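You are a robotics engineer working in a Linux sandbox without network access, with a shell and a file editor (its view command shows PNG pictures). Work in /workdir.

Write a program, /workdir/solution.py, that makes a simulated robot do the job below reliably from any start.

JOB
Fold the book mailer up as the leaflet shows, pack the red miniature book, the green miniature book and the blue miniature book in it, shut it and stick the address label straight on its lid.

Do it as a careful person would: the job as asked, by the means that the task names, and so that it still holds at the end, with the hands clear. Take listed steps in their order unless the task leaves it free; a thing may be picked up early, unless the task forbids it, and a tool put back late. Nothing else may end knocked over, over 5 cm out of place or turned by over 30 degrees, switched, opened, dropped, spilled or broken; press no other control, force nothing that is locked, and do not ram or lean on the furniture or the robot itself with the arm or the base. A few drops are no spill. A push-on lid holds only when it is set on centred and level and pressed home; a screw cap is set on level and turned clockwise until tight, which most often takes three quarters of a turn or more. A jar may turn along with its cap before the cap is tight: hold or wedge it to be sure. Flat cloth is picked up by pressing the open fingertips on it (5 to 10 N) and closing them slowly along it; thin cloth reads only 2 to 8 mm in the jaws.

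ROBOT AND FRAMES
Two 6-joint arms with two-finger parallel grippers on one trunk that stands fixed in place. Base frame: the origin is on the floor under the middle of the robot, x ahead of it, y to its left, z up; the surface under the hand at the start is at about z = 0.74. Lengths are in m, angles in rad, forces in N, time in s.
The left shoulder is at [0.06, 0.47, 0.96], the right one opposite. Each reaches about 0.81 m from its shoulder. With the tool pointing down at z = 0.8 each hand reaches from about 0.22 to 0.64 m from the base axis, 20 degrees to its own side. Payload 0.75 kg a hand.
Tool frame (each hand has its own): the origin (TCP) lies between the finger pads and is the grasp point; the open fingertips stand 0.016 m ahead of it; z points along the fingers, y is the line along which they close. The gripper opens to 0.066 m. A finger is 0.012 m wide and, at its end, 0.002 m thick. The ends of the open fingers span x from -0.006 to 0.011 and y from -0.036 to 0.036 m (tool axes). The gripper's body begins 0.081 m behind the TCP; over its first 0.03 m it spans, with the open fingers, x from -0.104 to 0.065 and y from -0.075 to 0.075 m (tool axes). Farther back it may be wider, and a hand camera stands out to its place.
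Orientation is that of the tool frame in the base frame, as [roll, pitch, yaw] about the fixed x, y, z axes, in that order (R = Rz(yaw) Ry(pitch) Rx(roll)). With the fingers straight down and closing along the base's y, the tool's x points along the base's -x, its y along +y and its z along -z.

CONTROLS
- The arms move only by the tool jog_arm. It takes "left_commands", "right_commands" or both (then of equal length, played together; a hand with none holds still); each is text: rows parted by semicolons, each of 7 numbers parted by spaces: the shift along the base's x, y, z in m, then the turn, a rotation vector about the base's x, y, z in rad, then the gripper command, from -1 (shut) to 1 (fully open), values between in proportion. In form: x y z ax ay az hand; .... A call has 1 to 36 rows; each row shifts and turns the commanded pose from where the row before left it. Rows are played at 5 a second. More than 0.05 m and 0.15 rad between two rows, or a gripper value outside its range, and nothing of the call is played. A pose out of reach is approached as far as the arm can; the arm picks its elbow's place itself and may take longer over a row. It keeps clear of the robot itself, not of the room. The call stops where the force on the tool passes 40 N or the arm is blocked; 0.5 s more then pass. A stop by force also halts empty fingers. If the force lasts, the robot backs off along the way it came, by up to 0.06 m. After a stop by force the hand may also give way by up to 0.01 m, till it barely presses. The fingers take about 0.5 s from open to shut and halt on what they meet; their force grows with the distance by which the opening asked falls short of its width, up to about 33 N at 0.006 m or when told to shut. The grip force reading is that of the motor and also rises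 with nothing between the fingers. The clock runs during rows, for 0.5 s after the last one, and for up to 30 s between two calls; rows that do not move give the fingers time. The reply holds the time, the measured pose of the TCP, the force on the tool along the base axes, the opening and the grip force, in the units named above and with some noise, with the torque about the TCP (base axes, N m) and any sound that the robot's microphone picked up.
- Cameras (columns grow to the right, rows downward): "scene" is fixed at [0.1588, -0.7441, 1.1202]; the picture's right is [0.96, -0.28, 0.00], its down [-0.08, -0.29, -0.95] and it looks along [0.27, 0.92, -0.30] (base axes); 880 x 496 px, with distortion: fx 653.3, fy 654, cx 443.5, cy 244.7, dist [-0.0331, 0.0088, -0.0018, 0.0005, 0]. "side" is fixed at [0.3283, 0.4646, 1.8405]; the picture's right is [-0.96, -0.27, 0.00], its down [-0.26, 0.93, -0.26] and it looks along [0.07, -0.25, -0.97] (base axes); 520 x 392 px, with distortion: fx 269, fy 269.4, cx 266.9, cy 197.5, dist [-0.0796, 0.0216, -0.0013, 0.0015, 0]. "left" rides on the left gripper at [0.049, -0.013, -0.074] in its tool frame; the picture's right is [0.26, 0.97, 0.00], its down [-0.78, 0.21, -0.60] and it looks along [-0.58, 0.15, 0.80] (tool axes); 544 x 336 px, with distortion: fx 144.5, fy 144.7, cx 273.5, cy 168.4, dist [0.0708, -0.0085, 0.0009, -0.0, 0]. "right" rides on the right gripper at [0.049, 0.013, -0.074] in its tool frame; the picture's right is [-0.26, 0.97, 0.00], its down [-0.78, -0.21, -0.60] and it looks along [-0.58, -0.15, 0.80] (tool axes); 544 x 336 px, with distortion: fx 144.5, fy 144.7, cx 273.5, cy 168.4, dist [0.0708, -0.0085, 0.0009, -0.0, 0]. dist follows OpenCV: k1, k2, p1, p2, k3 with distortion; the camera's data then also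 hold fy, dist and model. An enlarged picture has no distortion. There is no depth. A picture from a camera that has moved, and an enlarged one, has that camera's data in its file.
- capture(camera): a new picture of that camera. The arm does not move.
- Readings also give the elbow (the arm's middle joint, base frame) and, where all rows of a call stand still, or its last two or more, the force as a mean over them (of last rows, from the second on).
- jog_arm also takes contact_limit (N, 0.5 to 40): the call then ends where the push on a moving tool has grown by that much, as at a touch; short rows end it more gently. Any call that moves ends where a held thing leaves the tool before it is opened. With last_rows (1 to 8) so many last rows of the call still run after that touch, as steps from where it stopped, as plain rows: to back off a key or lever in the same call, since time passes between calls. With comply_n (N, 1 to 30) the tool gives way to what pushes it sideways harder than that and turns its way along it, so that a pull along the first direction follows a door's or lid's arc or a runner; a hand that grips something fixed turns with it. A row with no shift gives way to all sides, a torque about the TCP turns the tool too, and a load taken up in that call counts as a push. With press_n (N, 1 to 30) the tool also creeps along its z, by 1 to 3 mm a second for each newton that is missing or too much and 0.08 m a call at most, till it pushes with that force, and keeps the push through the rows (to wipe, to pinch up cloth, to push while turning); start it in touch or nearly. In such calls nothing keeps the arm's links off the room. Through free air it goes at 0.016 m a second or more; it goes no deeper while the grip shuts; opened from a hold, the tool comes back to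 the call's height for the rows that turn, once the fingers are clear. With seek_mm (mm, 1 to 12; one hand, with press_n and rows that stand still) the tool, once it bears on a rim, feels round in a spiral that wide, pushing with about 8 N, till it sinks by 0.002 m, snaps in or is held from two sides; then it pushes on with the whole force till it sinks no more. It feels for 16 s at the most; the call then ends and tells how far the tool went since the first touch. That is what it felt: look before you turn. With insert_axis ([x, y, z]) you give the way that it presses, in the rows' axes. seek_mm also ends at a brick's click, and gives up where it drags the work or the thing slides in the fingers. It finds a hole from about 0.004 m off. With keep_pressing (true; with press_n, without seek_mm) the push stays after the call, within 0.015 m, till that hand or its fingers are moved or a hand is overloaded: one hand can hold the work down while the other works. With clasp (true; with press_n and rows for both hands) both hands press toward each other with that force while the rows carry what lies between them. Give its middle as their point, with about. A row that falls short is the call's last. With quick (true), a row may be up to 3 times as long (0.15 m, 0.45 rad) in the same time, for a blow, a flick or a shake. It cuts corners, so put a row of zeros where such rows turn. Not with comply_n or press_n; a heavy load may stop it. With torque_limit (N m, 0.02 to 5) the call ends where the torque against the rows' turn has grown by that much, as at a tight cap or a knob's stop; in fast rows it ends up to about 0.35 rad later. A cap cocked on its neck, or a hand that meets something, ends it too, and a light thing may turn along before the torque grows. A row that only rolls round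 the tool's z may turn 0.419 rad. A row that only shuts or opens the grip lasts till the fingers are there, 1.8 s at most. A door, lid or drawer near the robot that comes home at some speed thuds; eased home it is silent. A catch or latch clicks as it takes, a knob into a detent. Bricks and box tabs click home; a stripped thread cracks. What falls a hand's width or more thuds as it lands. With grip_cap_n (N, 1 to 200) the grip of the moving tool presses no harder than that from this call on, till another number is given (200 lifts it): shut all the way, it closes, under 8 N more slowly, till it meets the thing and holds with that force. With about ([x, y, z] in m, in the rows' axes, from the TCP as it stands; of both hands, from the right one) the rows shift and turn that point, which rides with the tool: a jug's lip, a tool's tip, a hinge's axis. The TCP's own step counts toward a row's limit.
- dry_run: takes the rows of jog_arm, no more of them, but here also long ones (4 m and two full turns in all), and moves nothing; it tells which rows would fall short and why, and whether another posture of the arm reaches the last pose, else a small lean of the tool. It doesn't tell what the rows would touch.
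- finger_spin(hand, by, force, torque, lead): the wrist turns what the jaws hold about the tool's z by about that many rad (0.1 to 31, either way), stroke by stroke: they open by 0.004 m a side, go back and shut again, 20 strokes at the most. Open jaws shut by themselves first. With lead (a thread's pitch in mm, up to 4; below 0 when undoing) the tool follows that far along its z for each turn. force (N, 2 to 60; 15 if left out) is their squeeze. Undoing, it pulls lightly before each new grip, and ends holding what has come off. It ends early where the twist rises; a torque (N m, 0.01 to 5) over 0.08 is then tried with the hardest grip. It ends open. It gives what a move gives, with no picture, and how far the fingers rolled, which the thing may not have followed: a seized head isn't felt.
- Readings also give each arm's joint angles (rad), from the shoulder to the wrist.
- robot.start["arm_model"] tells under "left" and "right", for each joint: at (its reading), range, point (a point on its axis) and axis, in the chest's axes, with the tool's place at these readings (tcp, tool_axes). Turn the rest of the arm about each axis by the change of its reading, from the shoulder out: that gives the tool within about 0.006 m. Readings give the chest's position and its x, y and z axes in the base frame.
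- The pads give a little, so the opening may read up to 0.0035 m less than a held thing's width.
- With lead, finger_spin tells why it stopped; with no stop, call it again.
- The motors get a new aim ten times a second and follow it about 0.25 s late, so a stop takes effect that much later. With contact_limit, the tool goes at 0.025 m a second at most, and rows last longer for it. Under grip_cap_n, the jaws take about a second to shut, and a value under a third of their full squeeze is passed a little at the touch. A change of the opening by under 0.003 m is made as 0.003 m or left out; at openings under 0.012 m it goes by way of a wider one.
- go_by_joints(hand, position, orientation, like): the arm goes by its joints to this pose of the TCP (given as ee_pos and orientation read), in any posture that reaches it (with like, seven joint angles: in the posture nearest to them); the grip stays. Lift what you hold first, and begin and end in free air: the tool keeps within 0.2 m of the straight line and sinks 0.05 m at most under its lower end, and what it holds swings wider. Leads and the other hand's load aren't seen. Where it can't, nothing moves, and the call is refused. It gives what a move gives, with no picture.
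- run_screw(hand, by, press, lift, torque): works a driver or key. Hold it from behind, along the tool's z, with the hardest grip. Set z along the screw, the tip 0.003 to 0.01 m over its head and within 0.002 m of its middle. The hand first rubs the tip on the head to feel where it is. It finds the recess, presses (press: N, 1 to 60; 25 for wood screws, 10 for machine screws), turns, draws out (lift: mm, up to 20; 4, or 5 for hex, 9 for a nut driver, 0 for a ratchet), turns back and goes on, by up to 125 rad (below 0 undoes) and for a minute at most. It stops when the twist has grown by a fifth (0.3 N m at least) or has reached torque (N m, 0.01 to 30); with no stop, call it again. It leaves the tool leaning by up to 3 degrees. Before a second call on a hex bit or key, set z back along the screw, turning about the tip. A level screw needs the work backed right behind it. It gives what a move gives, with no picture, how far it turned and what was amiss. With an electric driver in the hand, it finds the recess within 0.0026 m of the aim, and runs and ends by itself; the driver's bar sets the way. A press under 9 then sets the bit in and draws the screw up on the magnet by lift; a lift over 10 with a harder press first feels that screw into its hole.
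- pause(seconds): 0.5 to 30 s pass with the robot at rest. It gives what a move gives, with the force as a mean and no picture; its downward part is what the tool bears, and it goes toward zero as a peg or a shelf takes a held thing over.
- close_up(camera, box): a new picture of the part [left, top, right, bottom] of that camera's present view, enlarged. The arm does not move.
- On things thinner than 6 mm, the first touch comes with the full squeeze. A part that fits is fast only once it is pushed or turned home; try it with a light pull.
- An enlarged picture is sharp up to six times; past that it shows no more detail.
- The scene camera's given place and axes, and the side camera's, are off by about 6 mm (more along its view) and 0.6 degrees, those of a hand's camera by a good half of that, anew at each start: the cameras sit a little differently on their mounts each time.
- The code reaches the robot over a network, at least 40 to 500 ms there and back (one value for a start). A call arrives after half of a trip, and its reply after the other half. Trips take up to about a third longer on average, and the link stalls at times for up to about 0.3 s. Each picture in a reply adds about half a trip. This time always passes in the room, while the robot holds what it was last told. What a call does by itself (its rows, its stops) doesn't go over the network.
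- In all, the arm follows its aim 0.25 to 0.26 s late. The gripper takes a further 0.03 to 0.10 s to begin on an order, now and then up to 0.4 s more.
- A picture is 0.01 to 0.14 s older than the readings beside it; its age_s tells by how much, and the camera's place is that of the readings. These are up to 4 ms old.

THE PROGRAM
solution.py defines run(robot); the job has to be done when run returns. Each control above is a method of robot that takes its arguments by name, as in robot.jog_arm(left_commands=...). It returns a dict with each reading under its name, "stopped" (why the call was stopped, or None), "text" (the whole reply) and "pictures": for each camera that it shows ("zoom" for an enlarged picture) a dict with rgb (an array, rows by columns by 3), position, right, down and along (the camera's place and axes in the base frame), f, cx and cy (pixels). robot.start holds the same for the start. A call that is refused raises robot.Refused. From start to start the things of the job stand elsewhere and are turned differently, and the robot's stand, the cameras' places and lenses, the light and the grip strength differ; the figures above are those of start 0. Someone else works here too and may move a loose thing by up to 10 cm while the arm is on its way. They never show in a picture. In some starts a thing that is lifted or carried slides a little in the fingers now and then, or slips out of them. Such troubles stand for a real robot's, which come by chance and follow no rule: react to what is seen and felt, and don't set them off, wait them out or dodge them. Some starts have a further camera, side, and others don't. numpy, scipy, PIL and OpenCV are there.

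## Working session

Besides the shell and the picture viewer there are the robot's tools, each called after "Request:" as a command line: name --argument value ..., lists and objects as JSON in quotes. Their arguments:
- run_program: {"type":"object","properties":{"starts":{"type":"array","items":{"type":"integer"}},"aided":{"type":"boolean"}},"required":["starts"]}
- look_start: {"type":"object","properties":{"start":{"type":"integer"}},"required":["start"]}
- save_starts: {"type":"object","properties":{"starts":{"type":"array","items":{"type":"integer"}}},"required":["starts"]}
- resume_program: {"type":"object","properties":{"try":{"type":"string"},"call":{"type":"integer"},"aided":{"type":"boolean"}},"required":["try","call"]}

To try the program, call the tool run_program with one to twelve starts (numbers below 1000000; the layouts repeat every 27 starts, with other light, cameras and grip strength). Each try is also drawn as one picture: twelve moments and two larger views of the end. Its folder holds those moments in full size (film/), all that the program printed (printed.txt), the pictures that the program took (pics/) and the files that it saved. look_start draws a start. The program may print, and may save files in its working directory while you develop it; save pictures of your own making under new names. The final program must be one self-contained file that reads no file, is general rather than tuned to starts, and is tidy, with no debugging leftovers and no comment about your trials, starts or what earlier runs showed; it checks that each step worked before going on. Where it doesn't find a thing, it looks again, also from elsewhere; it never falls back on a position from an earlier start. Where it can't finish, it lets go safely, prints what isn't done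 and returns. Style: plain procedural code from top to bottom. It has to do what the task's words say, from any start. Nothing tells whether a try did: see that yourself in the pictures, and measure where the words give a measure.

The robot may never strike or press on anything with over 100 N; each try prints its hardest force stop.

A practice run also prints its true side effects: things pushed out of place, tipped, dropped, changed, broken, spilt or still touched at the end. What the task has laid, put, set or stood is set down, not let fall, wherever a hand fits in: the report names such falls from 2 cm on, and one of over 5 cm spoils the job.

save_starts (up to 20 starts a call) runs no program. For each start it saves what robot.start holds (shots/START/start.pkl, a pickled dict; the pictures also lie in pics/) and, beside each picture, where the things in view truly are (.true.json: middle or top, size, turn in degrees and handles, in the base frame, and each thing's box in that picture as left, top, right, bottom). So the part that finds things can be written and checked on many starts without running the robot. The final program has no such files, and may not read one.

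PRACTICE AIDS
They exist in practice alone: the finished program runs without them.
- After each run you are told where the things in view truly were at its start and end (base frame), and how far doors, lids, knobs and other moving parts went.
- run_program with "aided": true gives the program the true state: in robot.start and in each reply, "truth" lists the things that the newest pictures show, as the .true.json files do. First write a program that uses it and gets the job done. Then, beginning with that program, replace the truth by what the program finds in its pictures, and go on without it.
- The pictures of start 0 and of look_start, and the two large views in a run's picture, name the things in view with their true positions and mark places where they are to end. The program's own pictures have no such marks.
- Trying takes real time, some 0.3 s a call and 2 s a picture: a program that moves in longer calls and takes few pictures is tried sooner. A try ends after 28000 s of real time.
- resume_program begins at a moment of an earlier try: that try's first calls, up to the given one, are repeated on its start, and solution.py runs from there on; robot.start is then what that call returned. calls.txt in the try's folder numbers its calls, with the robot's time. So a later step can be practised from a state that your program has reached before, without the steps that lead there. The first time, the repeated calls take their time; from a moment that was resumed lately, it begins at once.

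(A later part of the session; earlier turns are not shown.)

```bash
cd /workdir && cat dev/c_see.py dev/d_cal.py
```

```text
# ---------------------------------------------------------------- the mailer's shape

HALF = 1.5 * MM


def make_panels():
    """The die-cut's panels, flat: u to the right, v toward the lid, in the card's middle plane."""
    panels = {}

    def add(name, parent, pivot, axis, outline):
        panels[name] = dict(parent=parent, pivot=np.array([*pivot, 0]) * MM, axis=np.array(axis, float),
                            outline=np.array(outline, float) * MM)

    def mirrored(half):
        return half + [(-u, v) for u, v in half[::-1]]

    notch = [(10.8 * np.cos(a), -114.3 + 11 * np.sin(a)) for a in np.radians([0, 30, 60, 88])]
    corner = [(64.3 + 23 * np.sin(a), 248 + 23 * np.cos(a)) for a in np.radians([0, 22.5, 45, 67.5, 90])]
    add('base', None, (0, 51.5), (-1, 0, 0), mirrored([(103.2, 51.5), (103.2, -51.5)]))
    add('front', 'base', (0, -51.5), (-1, 0, 0), mirrored([(100.2, -51.5), (100.2, -114.3)] + notch))
    add('back', 'base', (0, 51.5), (1, 0, 0), mirrored([(100.2, 114.6), (100.2, 51.5)]))
    add('lid', 'back', (0, 114.6), (1, 0, 0), mirrored([(92.3, 214.3), (92.3, 114.6)]))
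    add('tuck', 'lid', (0, 214.3), (1, 0, 0), mirrored(corner + [(87.3, 214.3)]))
    ear = [(100, 112.6), (122.8, 111), (147.3, 96.7), (147.3, 59.3), (143.4, 55), (100, 54.2)]
    for side, s in SIDE.items():
        for name, parent, outline in [
                ('back ear', 'back', ear),
                ('front ear', 'front', [(u, -v) for u, v in ear[::-1]]),
                ('outer', 'base', [(103.2, 51.5), (110, 52.9), (166.4, 52.9), (166.4, -52.9), (110, -52.9), (103.2, -51.5)]),
                ('top', side + ' outer', [(166.4, 48.7), (173.1, 48.7), (173.1, -48.7), (166.4, -48.7)]),
                ('inner', side + ' top', [(173.1, 48.6), (234.2, 45.7), (234.2, -45.7), (173.1, -48.6)]),
                ('wing', 'lid', [(92.1, 207.8), (146, 188.8), (146, 160), (138.4, 148), (128.5, 135), (118.6, 126.3),
                                 (110.2, 121.4), (100.2, 118.2), (92.1, 117.4)])]:
            add(side + ' ' + name, parent, (s * outline[0][0], 0), (0, -s, 0), [(s * u, v) for u, v in outline][::s])
    return panels


PANELS = make_panels()


def panel_frames(folds):
    """For each panel, the rotation and shift that take its flat points to where the folds put them."""
    frames = {}
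    for name, panel in PANELS.items():
        R, t = frames.get(panel['parent'], (np.eye(3), np.zeros(3)))
        r = turn(panel['axis'] * np.radians(folds.get(name, 0.0)))
        frames[name] = (R @ r, t + R @ (panel['pivot'] - r @ panel['pivot']))
    return frames


def flat_outline():
    """Points along the flat blank's upper outer edge, with their outward normals."""
    points, normals = [], []
    shapes = [(p['outline'] / MM).astype('f4') for p in PANELS.values()]
    for shape in shapes:
        for a, b in zip(shape, np.roll(shape, -1, 0)):
            n = max(1, int(np.linalg.norm(b - a) / 3))
            out = unit([a[1] - b[1], b[0] - a[0]])
            for f in (np.arange(n) + 0.5) / n:
                x = a + f * (b - a)
                if all(cv2.pointPolygonTest(other, tuple(x + 4 * out), False) < 0 for other in shapes):
                    points.append([*x * MM, HALF])
                    normals.append([*out, 0])
    return np.array(points), np.array(normals)


OUTLINE = flat_outline()

# ---------------------------------------------------------------- cameras


def pixels(pic, c):
    """Pixels of points given in the camera's axes."""
    x = c[..., :2] / np.maximum(c[..., 2:], 1e-3)
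    if 'dist' in pic:
        k1, k2, p1, p2, _ = pic['dist']
        a, b = x[..., 0], x[..., 1]
        r2 = np.minimum(a * a + b * b, 5)
        k = 1 + k1 * r2 + k2 * r2 * r2
        x = np.stack([a * k + 2 * p1 * a * b + p2 * (r2 + 2 * a * a), b * k + p1 * (r2 + 2 * b * b) + 2 * p2 * a * b], -1)
    return x * [pic['f'], pic.get('fy', pic['f'])] + [pic['cx'], pic['cy']]


def given_pose(pic):
    U, _, V = np.linalg.svd(np.array([pic['right'], pic['down'], pic['along']]).T)
    return np.array(pic['position'], float), U @ V


def camera_pose(pic, cal=None):
    """Where the camera truly was, by the calibration."""
    name = pic['camera']
    cal = S['cal'][name] if cal is None else cal
    if name not in HANDS:
        p, R = given_pose(pic)
        return p + cal[:3], turn(cal[3:]) @ R
    p, R = true_pose(name, pic['q'], cal)
    offset, axes = S['mount'][name]
    return p + R @ (offset + cal[12:15]), R @ turn(cal[15:18]) @ axes


def start_cameras(start):
    S['mount'] = {}
    for name, pic in start['pictures'].items():
        pic['camera'] = name
        if name in HANDS:
            p, R = given_pose(pic)
            P, Q = S['read'][name]
            S['mount'][name] = (Q.T @ (p - P), Q.T @ R)
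            pic['q'] = S['q'][name]
        else:
            S['cal'][name] = np.zeros(6)


def look(name, box=None):
    if box is None:
        pic = S['robot'].capture(camera=name)['pictures'][name]
    else:
        pic = S['robot'].close_up(camera=name, box=[int(x) for x in box])['pictures']['zoom']
    pic['camera'] = name
    if name in HANDS:
        p, R = given_pose(pic)
        offset, axes = S['mount'][name]
        q = solve(name, p - R @ axes.T @ offset, R @ axes.T, S['q'][name])
        pic['q'] = S['q'][name] if q is None else q
    return pic


def sample(image, xy, outside=0.0):
    return map_coordinates(image, [xy[..., 1], xy[..., 0]], order=1, mode='constant', cval=outside)


def from_above(pic, image, x, y, z, outside=0.0):
    """The image's values at the level points (x, y, z)."""
    p, R = camera_pose(pic)
    c = (np.stack([x, y, np.full_like(x, z)], -1) - p) @ R
    return np.where(c[..., 2] > 0.35 * np.linalg.norm(c, axis=-1), sample(image, pixels(pic, c), outside), outside)

# ---------------------------------------------------------------- finding the flat blank


def blank_guess(pics):
    """Place and turn of the flat blank, by matching its silhouette on the table."""
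    cell = 4 * MM
    x, y = np.meshgrid(np.arange(-0.1, 0.85, cell), np.arange(-0.55, 0.65, cell))
    total = np.zeros(x.shape, 'f4')
    for pic in pics:
        rgb = cv2.GaussianBlur(pic['rgb'].astype('f4'), (0, 0), 1)
        warm = (rgb[..., 0] - rgb[..., 1]) / (rgb[..., 0] + rgb[..., 1] + 20)
        score = np.clip((warm - 0.035) / 0.04, -1, 1) * np.clip((rgb.max(2) - 35) / 30, 0, 1)
        total += from_above(pic, score, x, y, TABLE + 2 * HALF)
    best = (-np.inf, None)
    size = 75
    for yaw in np.radians(np.arange(-180, 180, 3)):
        shape = np.zeros((2 * size + 1, 2 * size + 1), 'u1')
        for panel in PANELS.values():
            corners = panel['outline'] @ about_z(yaw)[:2, :2].T / cell + size
            cv2.fillPoly(shape, [np.round(corners * 16).astype('i4')], 1, shift=4)
        template = 2.0 * shape - cv2.dilate(shape, np.ones((13, 13)))
        _, value, _, at = cv2.minMaxLoc(cv2.matchTemplate(total, template.astype('f4'), cv2.TM_CCORR))
        if value > best[0]:
            best = (value, np.array([x[0, at[0] + size], y[at[1] + size, 0], yaw]))
    return best[1]


def box_frame(place=None):
    x, y, yaw = S['box'] if place is None else place
    return np.array([x, y, TABLE + HALF]), about_z(yaw)


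def fit_blank(pic, p, R, reach):
    """The camera's pose over the flat blank from its outline: pose, information matrix, points used."""
    rgb = cv2.GaussianBlur(pic['rgb'].astype('f4'), (0, 0), 0.7)
    card = rgb[..., 0] - 0.4 * (rgb[..., 1] + rgb[..., 2])
    dark = cv2.dilate(cv2.erode((rgb.max(2) < 38).astype('u1'), np.ones((5, 5))), np.ones((9, 9))).astype('f4')
    points, normals = OUTLINE
    rows = np.arange(len(points))
    if reach > 0:
        warm = np.clip((rgb[..., 0] - rgb[..., 1]) / (rgb[..., 0] + rgb[..., 1] + 20) / 0.04 - 0.9, -1, 1) * (1 - dark)
        warm = cv2.GaussianBlur(warm, (0, 0), pic['f'] / 100)
        pairs = np.stack([points - 8 * MM * normals, points + 8 * MM * normals])[:, ::3] - p
        grid = np.radians(np.arange(-reach, reach + 0.1, 1.5))
        swings = Rotation.from_rotvec(np.stack(np.meshgrid(grid, grid, grid), -1).reshape(-1, 3)).as_matrix()
        c = pairs[:, None] @ (swings @ R)
        values = sample(warm, pixels(pic, c)) * (c[..., 2] > 0.02)
        R = swings[(values[0] - values[1]).sum(1).argmax()] @ R
    moved = np.zeros(6)
    prior = np.diag([1 / 0.01 ** 2] * 3 + [1 / 0.03 ** 2] * 3)
    for span in (12, 10, 8, 7, 5, 4, 3, 3):
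        c = (points - p) @ R
        x = pixels(pic, c)
        along = unit(pixels(pic, c + cross(normals, UP) @ R * MM) - x + 1e-9)
        across = along[:, ::-1] * [-1, 1]
        across *= np.sign(((pixels(pic, c + normals @ R * MM) - x) * across).sum(1))[:, None]
        steps = np.arange(-span - 1, span + 1.1, 0.5)
        line = x[:, None] + steps[None, :, None] * across[:, None]
        profile = sample(card, line, np.nan)
        drop = np.nan_to_num(profile[:, :-2] - profile[:, 2:]) * (1 - sample(dark, line[:, 1:-1], 1))
        i = drop[:, 1:-1].argmax(1) + 1
        a, b, d = drop[rows, i - 1], drop[rows, i], drop[rows, i + 1]
        miss = steps[i + 1] + 0.5 * np.clip(0.5 * (a - d) / (a - 2 * b + d - 1e-6), -1, 1)
        good = (b > 6) & (c[:, 2] > 0.02) & (c[:, 2] > 0.4 * np.linalg.norm(c, axis=1))
        J = np.stack([((pixels(pic, (points - p - e[:3]) @ (turn(e[3:]) @ R)) - x) * across).sum(1) / 1e-5
                      for e in np.eye(6) * 1e-5], 1)
        step = np.zeros(6)
        for scale in (1, 0.7, 0.5, 0.35, 0.25, 0.2, 0.2):
            w = good / (1 + ((miss - J @ step) / (span * scale)) ** 2) ** 2
            step = np.linalg.solve((J.T * w) @ J + prior * span / 3, (J.T * w) @ miss - prior @ moved * span / 3)
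        moved += step
        p, R = p + step[:3], turn(step[3:]) @ R
    return dict(pic=pic, p=p, R=R, info=(J.T * w) @ J, used=int((w > 0.3).sum()), seen=int(good.sum()))


def sight_blank(pic, place, reach):
    """Fit the flat blank in a picture, starting from its supposed place."""
    o, B = box_frame(place)
    p, R = camera_pose(pic)
    return fit_blank(pic, B.T @ (p - o), B.T @ R, reach)


ARM_SPREAD = np.r_[np.radians([0.6, 0.5, 0.6, 2.5, 2.0, 2.0]), [4 * MM] * 3, np.radians([0.25, 0.25, 0.4]),
                   [4 * MM] * 3, np.radians([0.3] * 3)]
FIXED_SPREAD = np.r_[[8 * MM] * 3, np.radians([0.6] * 3)]


def calibrate(sights):
    """Adjust the arms', the cameras' and the blank's places to all sights; returns each sight's misfit."""
    names = list(S['cal'])
    spread = np.concatenate([ARM_SPREAD if n in HANDS else FIXED_SPREAD for n in names])
    cuts = np.cumsum([len(S['cal'][n]) for n in names])[:-1]
    floor = np.diag([0.4 * MM] * 3 + [np.radians(0.08)] * 3) ** 2
    weights = [np.linalg.cholesky(np.linalg.inv(np.linalg.inv(s['info'] + np.eye(6)) + floor)).T for s in sights]

    def misfits(x):
        cal = dict(zip(names, np.split(x[3:] * spread, cuts)))
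        o, B = box_frame(x[:3] * 0.01)
        out = []
        for sight, weight in zip(sights, weights):
            p, R = camera_pose(sight['pic'], cal[sight['pic']['camera']])
            out.append(weight @ np.r_[sight['p'] - B.T @ (p - o), turn_of(sight['R'] @ R.T @ B)])
        return np.array(out)

    def residuals(x):
        m = misfits(x)
        size = np.linalg.norm(m, axis=1, keepdims=True) + 1e-9
        return np.r_[(m * np.sqrt(np.log1p((size / 5) ** 2)) * 5 / size).ravel(), x[3:]]

    x = np.r_[S['box'] / 0.01, np.concatenate([S['cal'][n] for n in names]) / spread]
    x = least_squares(lambda x: np.r_[misfits(x).ravel(), x[3:]], x, method='lm', xtol=1e-4, max_nfev=400).x
    if np.linalg.norm(misfits(x), axis=1).max() > 5:
        x = least_squares(residuals, x, method='lm', xtol=1e-4, max_nfev=1500).x
    S['box'] = x[:3] * 0.01
    S['cal'].update(zip(names, np.split(x[3:] * spread, cuts)))
    return np.linalg.norm(misfits(x), axis=1)


# ---------------------------------------------------------------- ways through free air

FINGER_BALLS = np.array([(3.5, 1.5, 13, 5), (3.5, 5, 2, 9), (2, 10, -14, 15), (0, 14, -38, 23), (0, 14, -62, 24)]) * MM
HAND_BALLS = np.array([(0, y, -86, 25) for y in (-58, -29, 0, 29, 58)] + [
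    (54, 0, -80, 27), (-55, 0, -115, 33), (-88, 0, -115, 33), (0, 0, -130, 50), (0, 0, -190, 38)]) * MM
ROBOT_STAND = dict(place=np.array([-0.13, 0.0, 0.0]), size=np.array([0.6, 1.6, 0.09]))


def panel_points(outline, step=10 * MM):
    """Points that cover a flat panel."""
    x, y = np.meshgrid(*[np.arange(a, b, step) for a, b in zip(outline.min(0), outline.max(0))])
    inside = [p for p in np.c_[x.ravel(), y.ravel()] if cv2.pointPolygonTest(outline.astype('f4'), tuple(p), False) > 0]
    edges = [a + f * (b - a) for a, b in zip(outline, np.roll(outline, -1, 0))
             for f in np.arange(0, 1, step / np.linalg.norm(b - a))]
    return np.pad(np.array(inside + edges), ((0, 0), (0, 1)))


COVER = {name: panel_points(panel['outline']) for name, panel in PANELS.items()}


def balls(hand, q, gap):
    """The hand with what it holds and the forearm as balls: middles and radii."""
    p, R = true_pose(hand, q)
    joints = chain(hand, q)[2]
    finger = FINGER_BALLS + [0, gap / 2, 0, 0]
    local = np.r_[finger, finger * [1, -1, 1, 1], HAND_BALLS, S['load'][hand]]
    forearm = joints[2] + np.linspace(0, 0.85, 7)[:, None] * (joints[4] - joints[2])
    return np.r_[p + local[:, :3] @ R.T, forearm], np.r_[local[:, 3], [0.032] * 7]


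def to_thing(points, thing):
    """Distances of points from an upright box that stands on the table."""
    x, y, yaw = thing['place']
    d = np.abs((points - [x, y, TABLE]) @ about_z(yaw)) - thing['size'] * [0.5, 0.5, 1]
    return np.linalg.norm(np.maximum(d, 0), axis=-1) + np.minimum(d.max(-1), 0)


def clearances(hand, rows):
    """For each row, how far the arm is from the mailer, the other arm, the table and what stands there."""
    middles, radii = map(np.array, zip(*[balls(hand, q, gap) for q, gap, _ in rows]))
    other, sizes = balls(OTHER[hand], S['aim'].get(OTHER[hand], S['q'][OTHER[hand]]), S['grip'][OTHER[hand]])
    o, B = box_frame()
    card = np.concatenate([COVER[name] @ R.T + t for name, (R, t) in panel_frames(S['folds']).items()]) @ B.T + o
    gaps = [cKDTree(card).query(middles)[0] - 3 * MM, middles[..., 2] - TABLE, to_thing(middles, ROBOT_STAND) - 10 * MM,
            (np.linalg.norm(middles[..., None, :] - other, axis=-1) - sizes).min(-1) - 5 * MM]
    return (np.min(gaps + [to_thing(middles, thing) for thing in S['things'].values()], 0) - radii).min(1)


def route(hand, p, R, gap=None):
    """Rows to a tool pose: straight if that is clear, else by way of places higher up or farther out."""
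    gap = S['grip'][hand] if gap is None else gap
    q0, q1 = S['aim'][hand], posture(hand, p, R)
    ends = clearances(hand, [(q0, S['grip'][hand], FREE), (q1, gap, FREE)])

    def asides(q):
        P, Q = true_pose(hand, q)
        out = np.array([0, -SIDE[hand], 0.3])
        ways = [(0.0, q)]
        for shift in (0.04 * UP, -0.05 * Q[:, 2], 0.09 * UP, 0.1 * out, 0.15 * UP, 0.1 * out + 0.1 * UP, 0.2 * out,
                      0.18 * out + 0.14 * UP, 0.08 * UP - [0.08, 0, 0]):
            ways.append((np.linalg.norm(shift), true_solve(hand, P + shift, Q, q)))
        return [(length, aside) for length, aside in ways if aside is not None and aside[4] > 0.05]

    def margin(rows, first, last):
        """The least room to spare, where less is asked close to the ends of the way."""
        places = np.array([chain(hand, q)[0] for q, _, _ in rows])
        asked = [15 * MM + 0 * places[:, 0]]
        for q, room, counts in ((q0, ends[0], first), (q1, ends[1], last)):
            asked += [room - 3 * MM + 0.15 * np.linalg.norm(places - chain(hand, q)[0], axis=1)] * counts
        return (clearances(hand, rows) - np.min(asked, 0)).min()

    best = (-np.inf, None)
    for _, a, b in sorted(((da + db, a, b) for da, a in asides(q0) for db, b in asides(q1)), key=lambda way: way[0]):
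        stops = [q0] + [a] * (a is not q0) + [b] * (b is not q1) + [q1]
        rows = [row for start, end in zip(stops, stops[1:]) for row in swing(hand, start, end, gap)]
        room = margin(rows, 1, 1)
        if room > best[0] + 1 * MM:
            best = (room, rows)
        if room >= 0:
            break
    if best[0] < 0:
        print('   tight route', hand, best[0] / MM, ends / MM)
    return best[1]


def go(targets, exact=False):
    """Move the hands one after the other through free air to (place, axes[, opening])."""
    for hand, target in targets.items():
        recover(hand)
        stopped = play({hand: route(hand, *target)})
        if stopped:
            return stopped
    if exact:
        settle(list(targets))
    return None


def mirror(hand, u, v, z, azimuth, lean, roll):
    """A tool pose given for the right hand in base axes, mirrored for the left."""
    s = SIDE[hand]
    return np.array([u, v * s, z]), pointing(azimuth * s, lean, roll * s)


def survey(robot):
    """Find the blank and calibrate the arms and cameras on it."""
    start_arms(robot)
    start_cameras(robot.start)
    pics = robot.start['pictures']
    S['box'] = blank_guess([pic for name, pic in pics.items() if name != 'left'])
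    sights = [sight_blank(pics['right'], S['box'], 7.5)]
    for hand in ('left', 'right'):
        jump(hand, posture(hand, *mirror(hand, 0.33, -0.22, 0.96, 40, 5, 0)))
    sights += [sight_blank(look(name), S['box'], 7.5) for name in pics]
    print([(s['used'], s['seen']) for s in sights], calibrate(sights).round(1))
    for view in [(0.30, -0.15, 0.88, 90, 30, 0), (0.42, -0.16, 0.86, 120, 25, 60), (0.44, -0.14, 0.88, 80, 5, -70),
                 (0.33, -0.12, 0.87, 0, 25, -50), (0.30, -0.16, 0.85, 50, 0, 10)]:
        go({hand: mirror(hand, view[0], view[1] + SIDE[hand] * np.clip(S['box'][1], -0.04, 0.04), *view[2:]) for hand in HANDS})
        sights += [sight_blank(look(hand), S['box'], 3) for hand in HANDS]
        m = calibrate(sights)
    print([(s['used'], s['seen']) for s in sights], m.round(1))
    S['sights'] = sights



def own_side(hand):
    """The mailer's origin on the table and its axes, mirrored so that u points to this hand's side."""
    o, B = box_frame()
    return o - HALF * UP, B * [SIDE[hand], 1, 1]


def pose(hand, point, axes, gap=0.0, finger=0, push=(0, 0, 0)):
    """Tool pose with the fingertips (or one of them) at a point (u, v, height in mm) on the hand's own side."""
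    o, B = own_side(hand)
    R = B @ axes
    return (o + B @ np.array(point, float) * MM - R @ (TIP + [0, finger * gap * MM / 2, 0]), R * [1, SIDE[hand], 1],
            gap * MM, B @ np.array(push, float))


def tip_of(hand, target, finger=0):
    o, B = own_side(hand)
    return B.T @ (target[0] + target[1] @ (TIP + [0, SIDE[hand] * finger * target[2] / 2, 0]) - o) / MM


def tip(hand, finger=0):
    """Where the fingertips (or one of them) are: u, v and height in mm, on the hand's own side."""
    return tip_of(hand, (*true_pose(hand, S['q'][hand]), S['grip'][hand]), finger)


def lower_finger(axes):
    return -np.sign(axes[2, 1])


def swung(name, angle, point):
    """Where a point (u, v, height in mm) of the flat blank gets to as one crease folds, and the turn."""
    panel = PANELS[name]
    r, pivot = turn(panel['axis'] * np.radians(angle)), (panel['pivot'] + HALF * UP) / MM
    return pivot + r @ (np.array(point, float) - pivot), r


def facing(along, closing):
    """Tool axes with the fingers along one direction and closing as nearly as possible along another."""
    z = unit(along)
    x = unit(cross(np.asarray(closing, float), z))
    return np.array([x, cross(z, x), z]).T
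```

```bash
cd /workdir && cat dev/e_fold.py dev/f_side.py
```

```text
# ---------------------------------------------------------------- working on the mailer


def move(hand, *poses, **pace):
    return play({hand: glide(hand, poses, **pace)})


def withdraw(hand, by, speed=0.12):
    """Draw the fingers back along themselves by so many mm."""
    p, R = true_pose(hand, S['aim'][hand])
    return move(hand, (p - by * MM * R[:, 2], R, S['grip'][hand], FREE), speed=speed)


def park(hand):
    """Wait out of the other hand's way."""
    go({hand: pose(hand, (200, -20, 170), pointing(180, 35, 0), 56)[:3]})


def hold(hand, u, v, axes, force=18, brace=(0, 0), gap=0):
    """Press the mailer onto the table with the fingertips."""
    move(hand, pose(hand, (u, v, 6), axes, gap), pose(hand, (u, v, 3.5), axes, gap, push=(0, 0, -3)), speed=0.06)
    while move(hand, pose(hand, (u, v, 3.5), axes, gap, push=(*brace, -force))) and force > 10:
        force -= 5
    print('    hold', S['reply'][hand + '_wrist_force'])


def follow(hand, path, start, end, finger=0, speed=0.05, within=1.0, stray=None):
    """Lead a fingertip along path(angle) until it has truly come to the end; False if it strays off the path."""
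    goal = tip_of(hand, path(end), finger)
    tangent = tip_of(hand, path(end + 0.5), finger) - tip_of(hand, path(end - 0.5), finger)
    aim = end
    for _ in range(5):
        steps = np.linspace(start, aim, 2 + int(abs(aim - start) / 6))[1:]
        if move(hand, *[path(a) for a in steps], speed=speed):
            return False
        miss = goal - tip(hand, finger)
        lag = miss @ tangent / (tangent @ tangent)
        if stray is not None and miss @ stray < -1:
            return False
        if lag < within:
            return True
        start, aim = aim, min(aim + 1.3 * lag, end + 35)
    return lag < 3 * within


def scoop(hand, name, point, axes, angle, force):
    """Raise a flat panel by friction: one fingertip on the table presses on its edge, then rises with it."""
    inward, finger, point = cross(PANELS[name]['axis'], UP), lower_finger(axes), np.array([*point, 0.0])

    def path(a, push=force, out=0.0, down=0.0):
        x, r = swung(name, a, point - out * inward)
        return pose(hand, x, axes, 36, finger, push * r @ inward - down * UP)

    move(hand, pose(hand, point - 4 * inward + 3 * UP, axes, 36, finger), path(0, 0, 3, 2), path(0, 3, 0, 3),
         path(0, force, 0, 2), speed=0.02)
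    return follow(hand, path, 0, angle, finger, speed=0.02, stray=inward / 7), path


def unload(*hands, rise=18):
    """Take the push off the fingertips, then lift them straight up."""
    rows = {}
    for hand in hands:
        p, R = true_pose(hand, S['aim'][hand])
        p = np.r_[true_pose(hand, S['q'][hand])[0][:2], p[2]]
        gap = S['grip'][hand]
        rows[hand] = glide(hand, [(p, R, gap, FREE), (p + 4 * MM * UP, R, gap, FREE), (p + rise * MM * UP, R, gap, FREE)], 0.1)
    play(rows)


def slide(target, u=135):
    """Slide the open mailer over the table with a fingertip on either side flap."""
    start, axes = S['box'].copy(), pointing(160, 15)

    def fingers(part, height, force):
        S['box'] = start + part * (target - start)
        return {hand: pose(hand, (u, 0, height), axes, push=(0, 0, -force)) for hand in HANDS}

    def together(*stages, speed=0.04):
        play({hand: glide(hand, [stage[hand] for stage in stages], speed) for hand in HANDS})

    go({hand: t[:3] for hand, t in fingers(0, 20, 0).items()}, True)
    together(fingers(0, 5, 0), fingers(0, 3.5, 6))
    far = np.linalg.norm(target[:2] - start[:2]) + u * MM * abs(target[2] - start[2])
    together(*[fingers(f, 3.5, 6) for f in np.linspace(0, 1 + 6 * MM / max(far, 0.02), 2 + int(far / 0.007))[1:]])
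    S['box'] = target.copy()
    unload(*HANDS, rise=30)


def raise_back(hand):
    """Get a finger under the lid by its wing and swing lid and back wall up."""
    holder = OTHER[hand]
    on_lid, on_base = pointing(140, 20, 20), pointing(130, 22, -40)
    upright, flat = pointing(172, 14, 90), pointing(180, 55, 90)
    finger = lower_finger(upright)
    go({holder: pose(holder, (75, 170, 20), on_lid)[:3], hand: pose(hand, (153, 174, 12), upright, 36, finger)[:3]}, True)
    hold(holder, 75, 170, on_lid, brace=(-3, 0))
    cheat(hand, tag='held')
    ok, path = scoop(hand, 'right wing', (146, 174), upright, 23, 9)
    move(hand, path(12, 4), path(8, 0, 8), speed=0.03)
    unload(holder)

    def under(u, height):
        return pose(hand, (u, 180, height), flat, 66, finger)

    go({hand: under(154, 12)[:3], holder: pose(holder, (20, -10, 20), on_base)[:3]}, True)
    hold(holder, 20, -10, on_base)
    cheat(hand, tag='held')
    move(hand, under(151, 4), under(148, 2), under(136, 2), speed=0.02)
    move(hand, under(86, 3))

    def arc(a, u=86):
        x, r = swung('back', a, (u, 180, 0))
        return pose(hand, x, facing(pointing(180, 55 + 15 * min(1, a / 45))[:, 2], -finger * r[:, 2]), 66, finger)

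    assume(back=70)
    move(hand, *[arc(a) for a in np.linspace(5, 92, 12)], speed=0.08)
    cheat(tag='up')
    assume(back=50)
    move(hand, arc(75), arc(60), arc(45), speed=0.08)
    withdraw(hand, 75)
    unload(holder, rise=40)


def raise_front(hand):
    """Tip the base up by pressing the back wall down, set it down with a finger under the front wall, and crease that."""
    holder, on_base, axes = OTHER[hand], pointing(188, 28, 85), pointing(94, 39, -90)
    back = S['folds']['back']

    def on_back(a):
        return pose(holder, swung('back', a, (65, 92, 4))[0], on_base)

    def at(v, height, u=30):
        return pose(hand, (u, v, height), axes, 66, 1)

    def arc(a):
        return at(*swung('front', a, (0, -102, 0))[0][1:])

    go({holder: on_back(back + 35)[:3], hand: at(-116, 80)[:3]}, True)
    move(holder, *[on_back(a) for a in np.linspace(back + 5, back - 19, 4)], speed=0.06)
    move(hand, at(-112, 35), at(-100, 10), at(-92, 4), speed=0.08)
    move(holder, on_back(back + 5), pose(holder, (55, 12, 50), on_base), pose(holder, (55, 0, 30), on_base), speed=0.08)
    hold(holder, 55, 0, on_base)
    cheat(hand, tag='held')
    follow(hand, arc, 30, 100, 1, speed=0.06, within=5)
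    cheat(tag='up')
    move(hand, arc(80), arc(60), arc(48), speed=0.08)
    unload(holder, rise=10)
    hold(holder, 55, 33, on_base)
    cheat(hand, tag='held')
    assume(front=145)
    follow(hand, arc, 50, 148, 1, speed=0.06)
    cheat(hand, tag='over')
    assume(front=78)
    move(hand, *[arc(a) for a in (120, 100, 80, 60)], at(-115, 80), speed=0.1)


def crease_back(hand):
    """Take the lid between the fingers and fold the back wall well past upright."""
    holder, on_flap = OTHER[hand], pointing(180, 8, 170)

    def fork(a, u=78, wider=0):
        x = swung('back', a, (u, 145, max(0, u - 92) * 0.12 - wider / 2))[0]
        r = swung('back', min(a, 142), x)[1]
        return pose(hand, x, facing(pointing(180, np.interp(a, [90, 140], [54, 38]))[:, 2], r[:, 2]),
                    np.interp(a, [110, 140], [14, 22]) + wider, -1)

    back = S['folds']['back']
    go({holder: pose(holder, (150, -70, 110), pointing(140, 20, 0), 60)[:3]})
    go({holder: pose(holder, (195, 0, 90), on_flap, 60)[:3]})
    hold(holder, 195, 0, on_flap, gap=60)
    unload(hand, rise=90)
    go({hand: pose(hand, (170, 40, 110), pointing(180, 40, 90), 50)[:3]})
    go({hand: fork(back + 8, 165, 36)[:3]}, True)
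    cheat(hand, tag='held')
    back = S['folds']['back']
    move(hand, fork(back, 155, 36), fork(back, 78, 36), fork(back), speed=0.08)
    assume(back=140)
    follow(hand, fork, back, 152, -1, speed=0.08)
    cheat(hand, tag='over')
    assume(back=72)
    move(hand, *[fork(a) for a in np.linspace(135, 78, 8)], fork(76, 78, 26), fork(76, 165, 26), speed=0.1)
    cheat(tag='back')


def on_front(hand, height=34, force=0, gap=0, v=-51.5):
    """The pose that pinches the front wall."""
    return pose(hand, (S['front grip'], v, height), facing(pointing(180, 25)[:, 2], (0, 1, 0)), gap, push=(0, 0, -force))


def steady_front(hand, u=52):
    """Pinch the front wall upright and press the mailer onto the table with it."""
    S['front grip'] = u
    top = swung('front', S['folds']['front'], (0, -114, 0))[0][1]
    go({hand: on_front(hand, 85, 0, 44, top)[:3]}, True)
    move(hand, on_front(hand, 55, 0, 44, top), on_front(hand, gap=44), speed=0.08)
    move(hand, *[on_front(hand, gap=gap) for gap in (25, 8, 0, 0, 0)])
    move(hand, on_front(hand, force=10))


def carry(hand, target):
    """Draw the mailer to another place by its pinched front wall."""
    start, poses = S['box'].copy(), []
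    for part in np.linspace(0, 1, 6):
        S['box'] = start + part * (target - start)
        poses.append(on_front(hand, 37))
    move(hand, *poses, on_front(hand), on_front(hand, force=10), speed=0.08)


def limit_grip(hand, force):
    play({hand: [(S['aim'][hand], S['grip'][hand], S['push'][hand])]}, grip_cap_n=force)


def let_go(hand, gap=36, by=60):
    """Take the push off, open the fingers and draw them back."""
    p, R = true_pose(hand, S['aim'][hand])
    move(hand, (p, R, S['grip'][hand], FREE), *[(p, R, gap * MM, FREE)] * 3)
    withdraw(hand, by)


def blend(x, marks, leans):
    """Tool axes between those given as (azimuth, lean, roll) at the marks."""
    return pointing(*[np.interp(x, marks, column) for column in np.transpose(leans)])


def pinch_flap(hand, way, wall, crease, height, length):
    """Sweep an upright flap round its crease with one finger, then pinch it flat on its wall."""
    def inner_finger(u, out, gap, above=0):
        lean = np.interp(u, [-10, 38], [58 + 2 * way, 48])
        return pose(hand, (crease + u, way * out, height + above), facing(pointing(180, lean)[:, 2], (0, -1, 0)), gap, way)

    def sweep(a):
        radius = length - 13
        return inner_finger(4 + radius * np.cos(np.radians(a)), wall - radius * np.sin(np.radians(a)), np.interp(a, [0, 80], [30, 66]))

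    go({hand: inner_finger(length + 21, wall + 35, 30, 35)[:3]}, True)
    move(hand, inner_finger(length - 9, wall + 33, 30), *[sweep(a) for a in range(0, 121, 15)], speed=0.08)
    move(hand, inner_finger(-14, 25, 36), *[inner_finger(-14, min(49.5, 54 - gap), gap) for gap in (20, 10, 0, 0, 0)], speed=0.06)
    move(hand, *[inner_finger(-12, 52.5 - gap, gap) for gap in (20, 40, length + 9, length + 9)], speed=0.06)
    withdraw(hand, 85)


def fold_ear(hand, wall):
    """Fold an ear of the front or back wall in."""
    out = swung('back', S['folds'][wall], (0, 86, 0))[0][1]
    pinch_flap(hand, 1 if wall == 'back' else -1, out, 100, 35, 47)


def on_inner(raised, bend, d):
    """Place (u, height) on the outside of the inner wall, d mm from its crease."""
    R, t = panel_frames({'right outer': raised, 'right top': min(bend, 90), 'right inner': max(0, bend - 90)})['right inner']
    return (R @ [173.1 + d, 0, -2] + t / MM + 1.5 * UP)[[0, 2]]


def raise_flap(hand):
    """Tip the mailer up to get a finger under a side flap, stand that up and break its upper crease."""
    holder, outer = OTHER[hand], lower_finger(pointing(180, 30, 90))

    def at(u, height, lean=30):
        return pose(hand, (u, -28, height), pointing(180, lean, 90), 66, outer)

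    go({hand: at(248, 90)[:3]})
    move(holder, on_front(holder), on_front(holder, 60, v=-48.5), speed=0.06)
    move(hand, at(248, 10), at(240, 5), at(216, 5), speed=0.08)
    move(holder, on_front(holder), on_front(holder, force=10), speed=0.06)
    move(hand, *[at(*on_inner(a, 0, np.interp(a, [10, 40], [42, 36]))) for a in range(10, 91, 10)],
         *[at(*on_inner(90, b, 36), 30 + b / 5) for b in (20, 40, 60, 75)], speed=0.08)
    move(hand, at(*on_inner(90, 40, 40), 33), at(140, 112), at(175, 125), speed=0.1)


def astride(hand, height, gap, force=0, u=100, lean=0.5):
    """The pose that takes a side wall between the fingers."""
    return pose(hand, (u, -22, height), pointing(180, lean, -90), gap, push=(0, 0, -force))


def roll_flap(hand):
    """Roll the inner wall down over the ears with one finger while the other backs the outer wall."""
    inner = -lower_finger(pointing(180, 10, -90))

    def at(u, height, lean, gap):
        return pose(hand, (u, -22, height), pointing(180, lean, -90 + np.interp(u, [70, 190], [0, 15]) * (height > 70)), gap, inner)

    def rolled(bend, d):
        lean = np.interp(bend, [60, 110, 145], [20, 16, -3])
        u, height = on_inner(90, bend, d)
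        return at(u, height, lean, max(13, (np.interp(bend, [80, 120], [116, 105]) - u) / np.cos(np.radians(lean))))

    go({hand: at(185, 140, 8, 10)[:3]})
    move(hand, at(185, 88, 8, 10), at(140, 88, 10, 20), rolled(35, 20), speed=0.08)
    move(hand, *[rolled(*x) for x in [(60, 20), (85, 26), (108, 36), (125, 44), (140, 48), (150, 48), (158, 46)]], speed=0.04)
    cheat(tag='158'); lagq(hand); print(jaws(hand))


def steady_back(hand):
    """Pinch the back wall upright, reaching in over its ear; returns the way out."""
    def at(u, v, height, lean, gap):
        return pose(hand, (u, v, height), facing(pointing(180, lean)[:, 2], (0, -1, 0)), gap)

    v = swung('back', S['folds']['back'], (0, 100, 0))[0][1]
    way_in = [at(154, v + 5, 76, 38, 56), at(112, v + 3, 62, 47, 56), at(86, v, 40, 58, 56)]
    go({hand: pose(hand, (170, 0, 120), pointing(180, 30, 0), 56)[:3]})
    go({hand: way_in[0][:3]}, True)
    move(hand, *way_in[1:], speed=0.08)
    cheat(tag='in'); lagq(hand)
    move(hand, *[at(86, np.interp(gap, [20, 50], [48, v]), 40, 58, gap) for gap in (35, 20, 8, 0, 0, 0)])
    cheat(tag='back'); print('    ', tip(hand))
    return [at(86, 51.5, 40, 58, 56)] * 3 + way_in[1::-1]


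def jaws(hand):
    return S['reply'][hand + '_finger_gap'] / MM


def close_wall(hand):
    """Squeeze the side wall shut low down; rolling the hand meanwhile lifts the tab along the floor to its slot."""
    for _ in range(4):
        middle = 104.5 - jaws(hand) / 2
        limit_grip(hand, 8)
        move(hand, *[astride(hand, 17, 0, 6, middle, -3)] * 3, astride(hand, 17, 0, 0, middle, -3))
        print('    low', jaws(hand), tip(hand))
        middle = 104.5 - jaws(hand) / 2
        limit_grip(hand, 200)
        move(hand, *[astride(hand, 17 + 2 * f, 0, 0, middle + f * (100 - middle), -3 + 10 * f) for f in (0.2, 0.4, 0.6, 0.8, 1, 1, 1)])
        cheat(tag='rolled'); print('    ', jaws(hand), S['reply'][hand + '_finger_force'], tip(hand))
        if jaws(hand) < 11:
            break
    move(hand, *[astride(hand, 19, 0)] * 3)
    cheat(tag='full'); print('    ', jaws(hand), tip(hand))


def seat_tab(hand, first):
    """Stroke down the lightly pinched side wall to draw its tab into the slot, then press the wall home from above."""
    holder = OTHER[hand]
    if first:
        let_go(holder)
        cheat(tag='let go')
    limit_grip(hand, 8)
    if first:
        way_out = steady_back(holder)
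    move(hand, astride(hand, 19, 0, 6), astride(hand, 6, 0, 10), speed=0.02)
    cheat(tag='dragged'); print('    ', jaws(hand), tip(hand))
    limit_grip(hand, 200)
    move(hand, *[astride(hand, 12, 26)] * 3, astride(hand, 78, 26), speed=0.1)
    cheat(tag='off')
    move(hand, *[astride(hand, 78, 1, u=98.5)] * 2, astride(hand, 68, 1, u=98.5), astride(hand, 65, 1, 18, 98.5), speed=0.06)
    cheat(tag='pressed')
    unload(hand, rise=40)
    if first:
        move(holder, *way_out, speed=0.08)
    else:
        let_go(holder)
```

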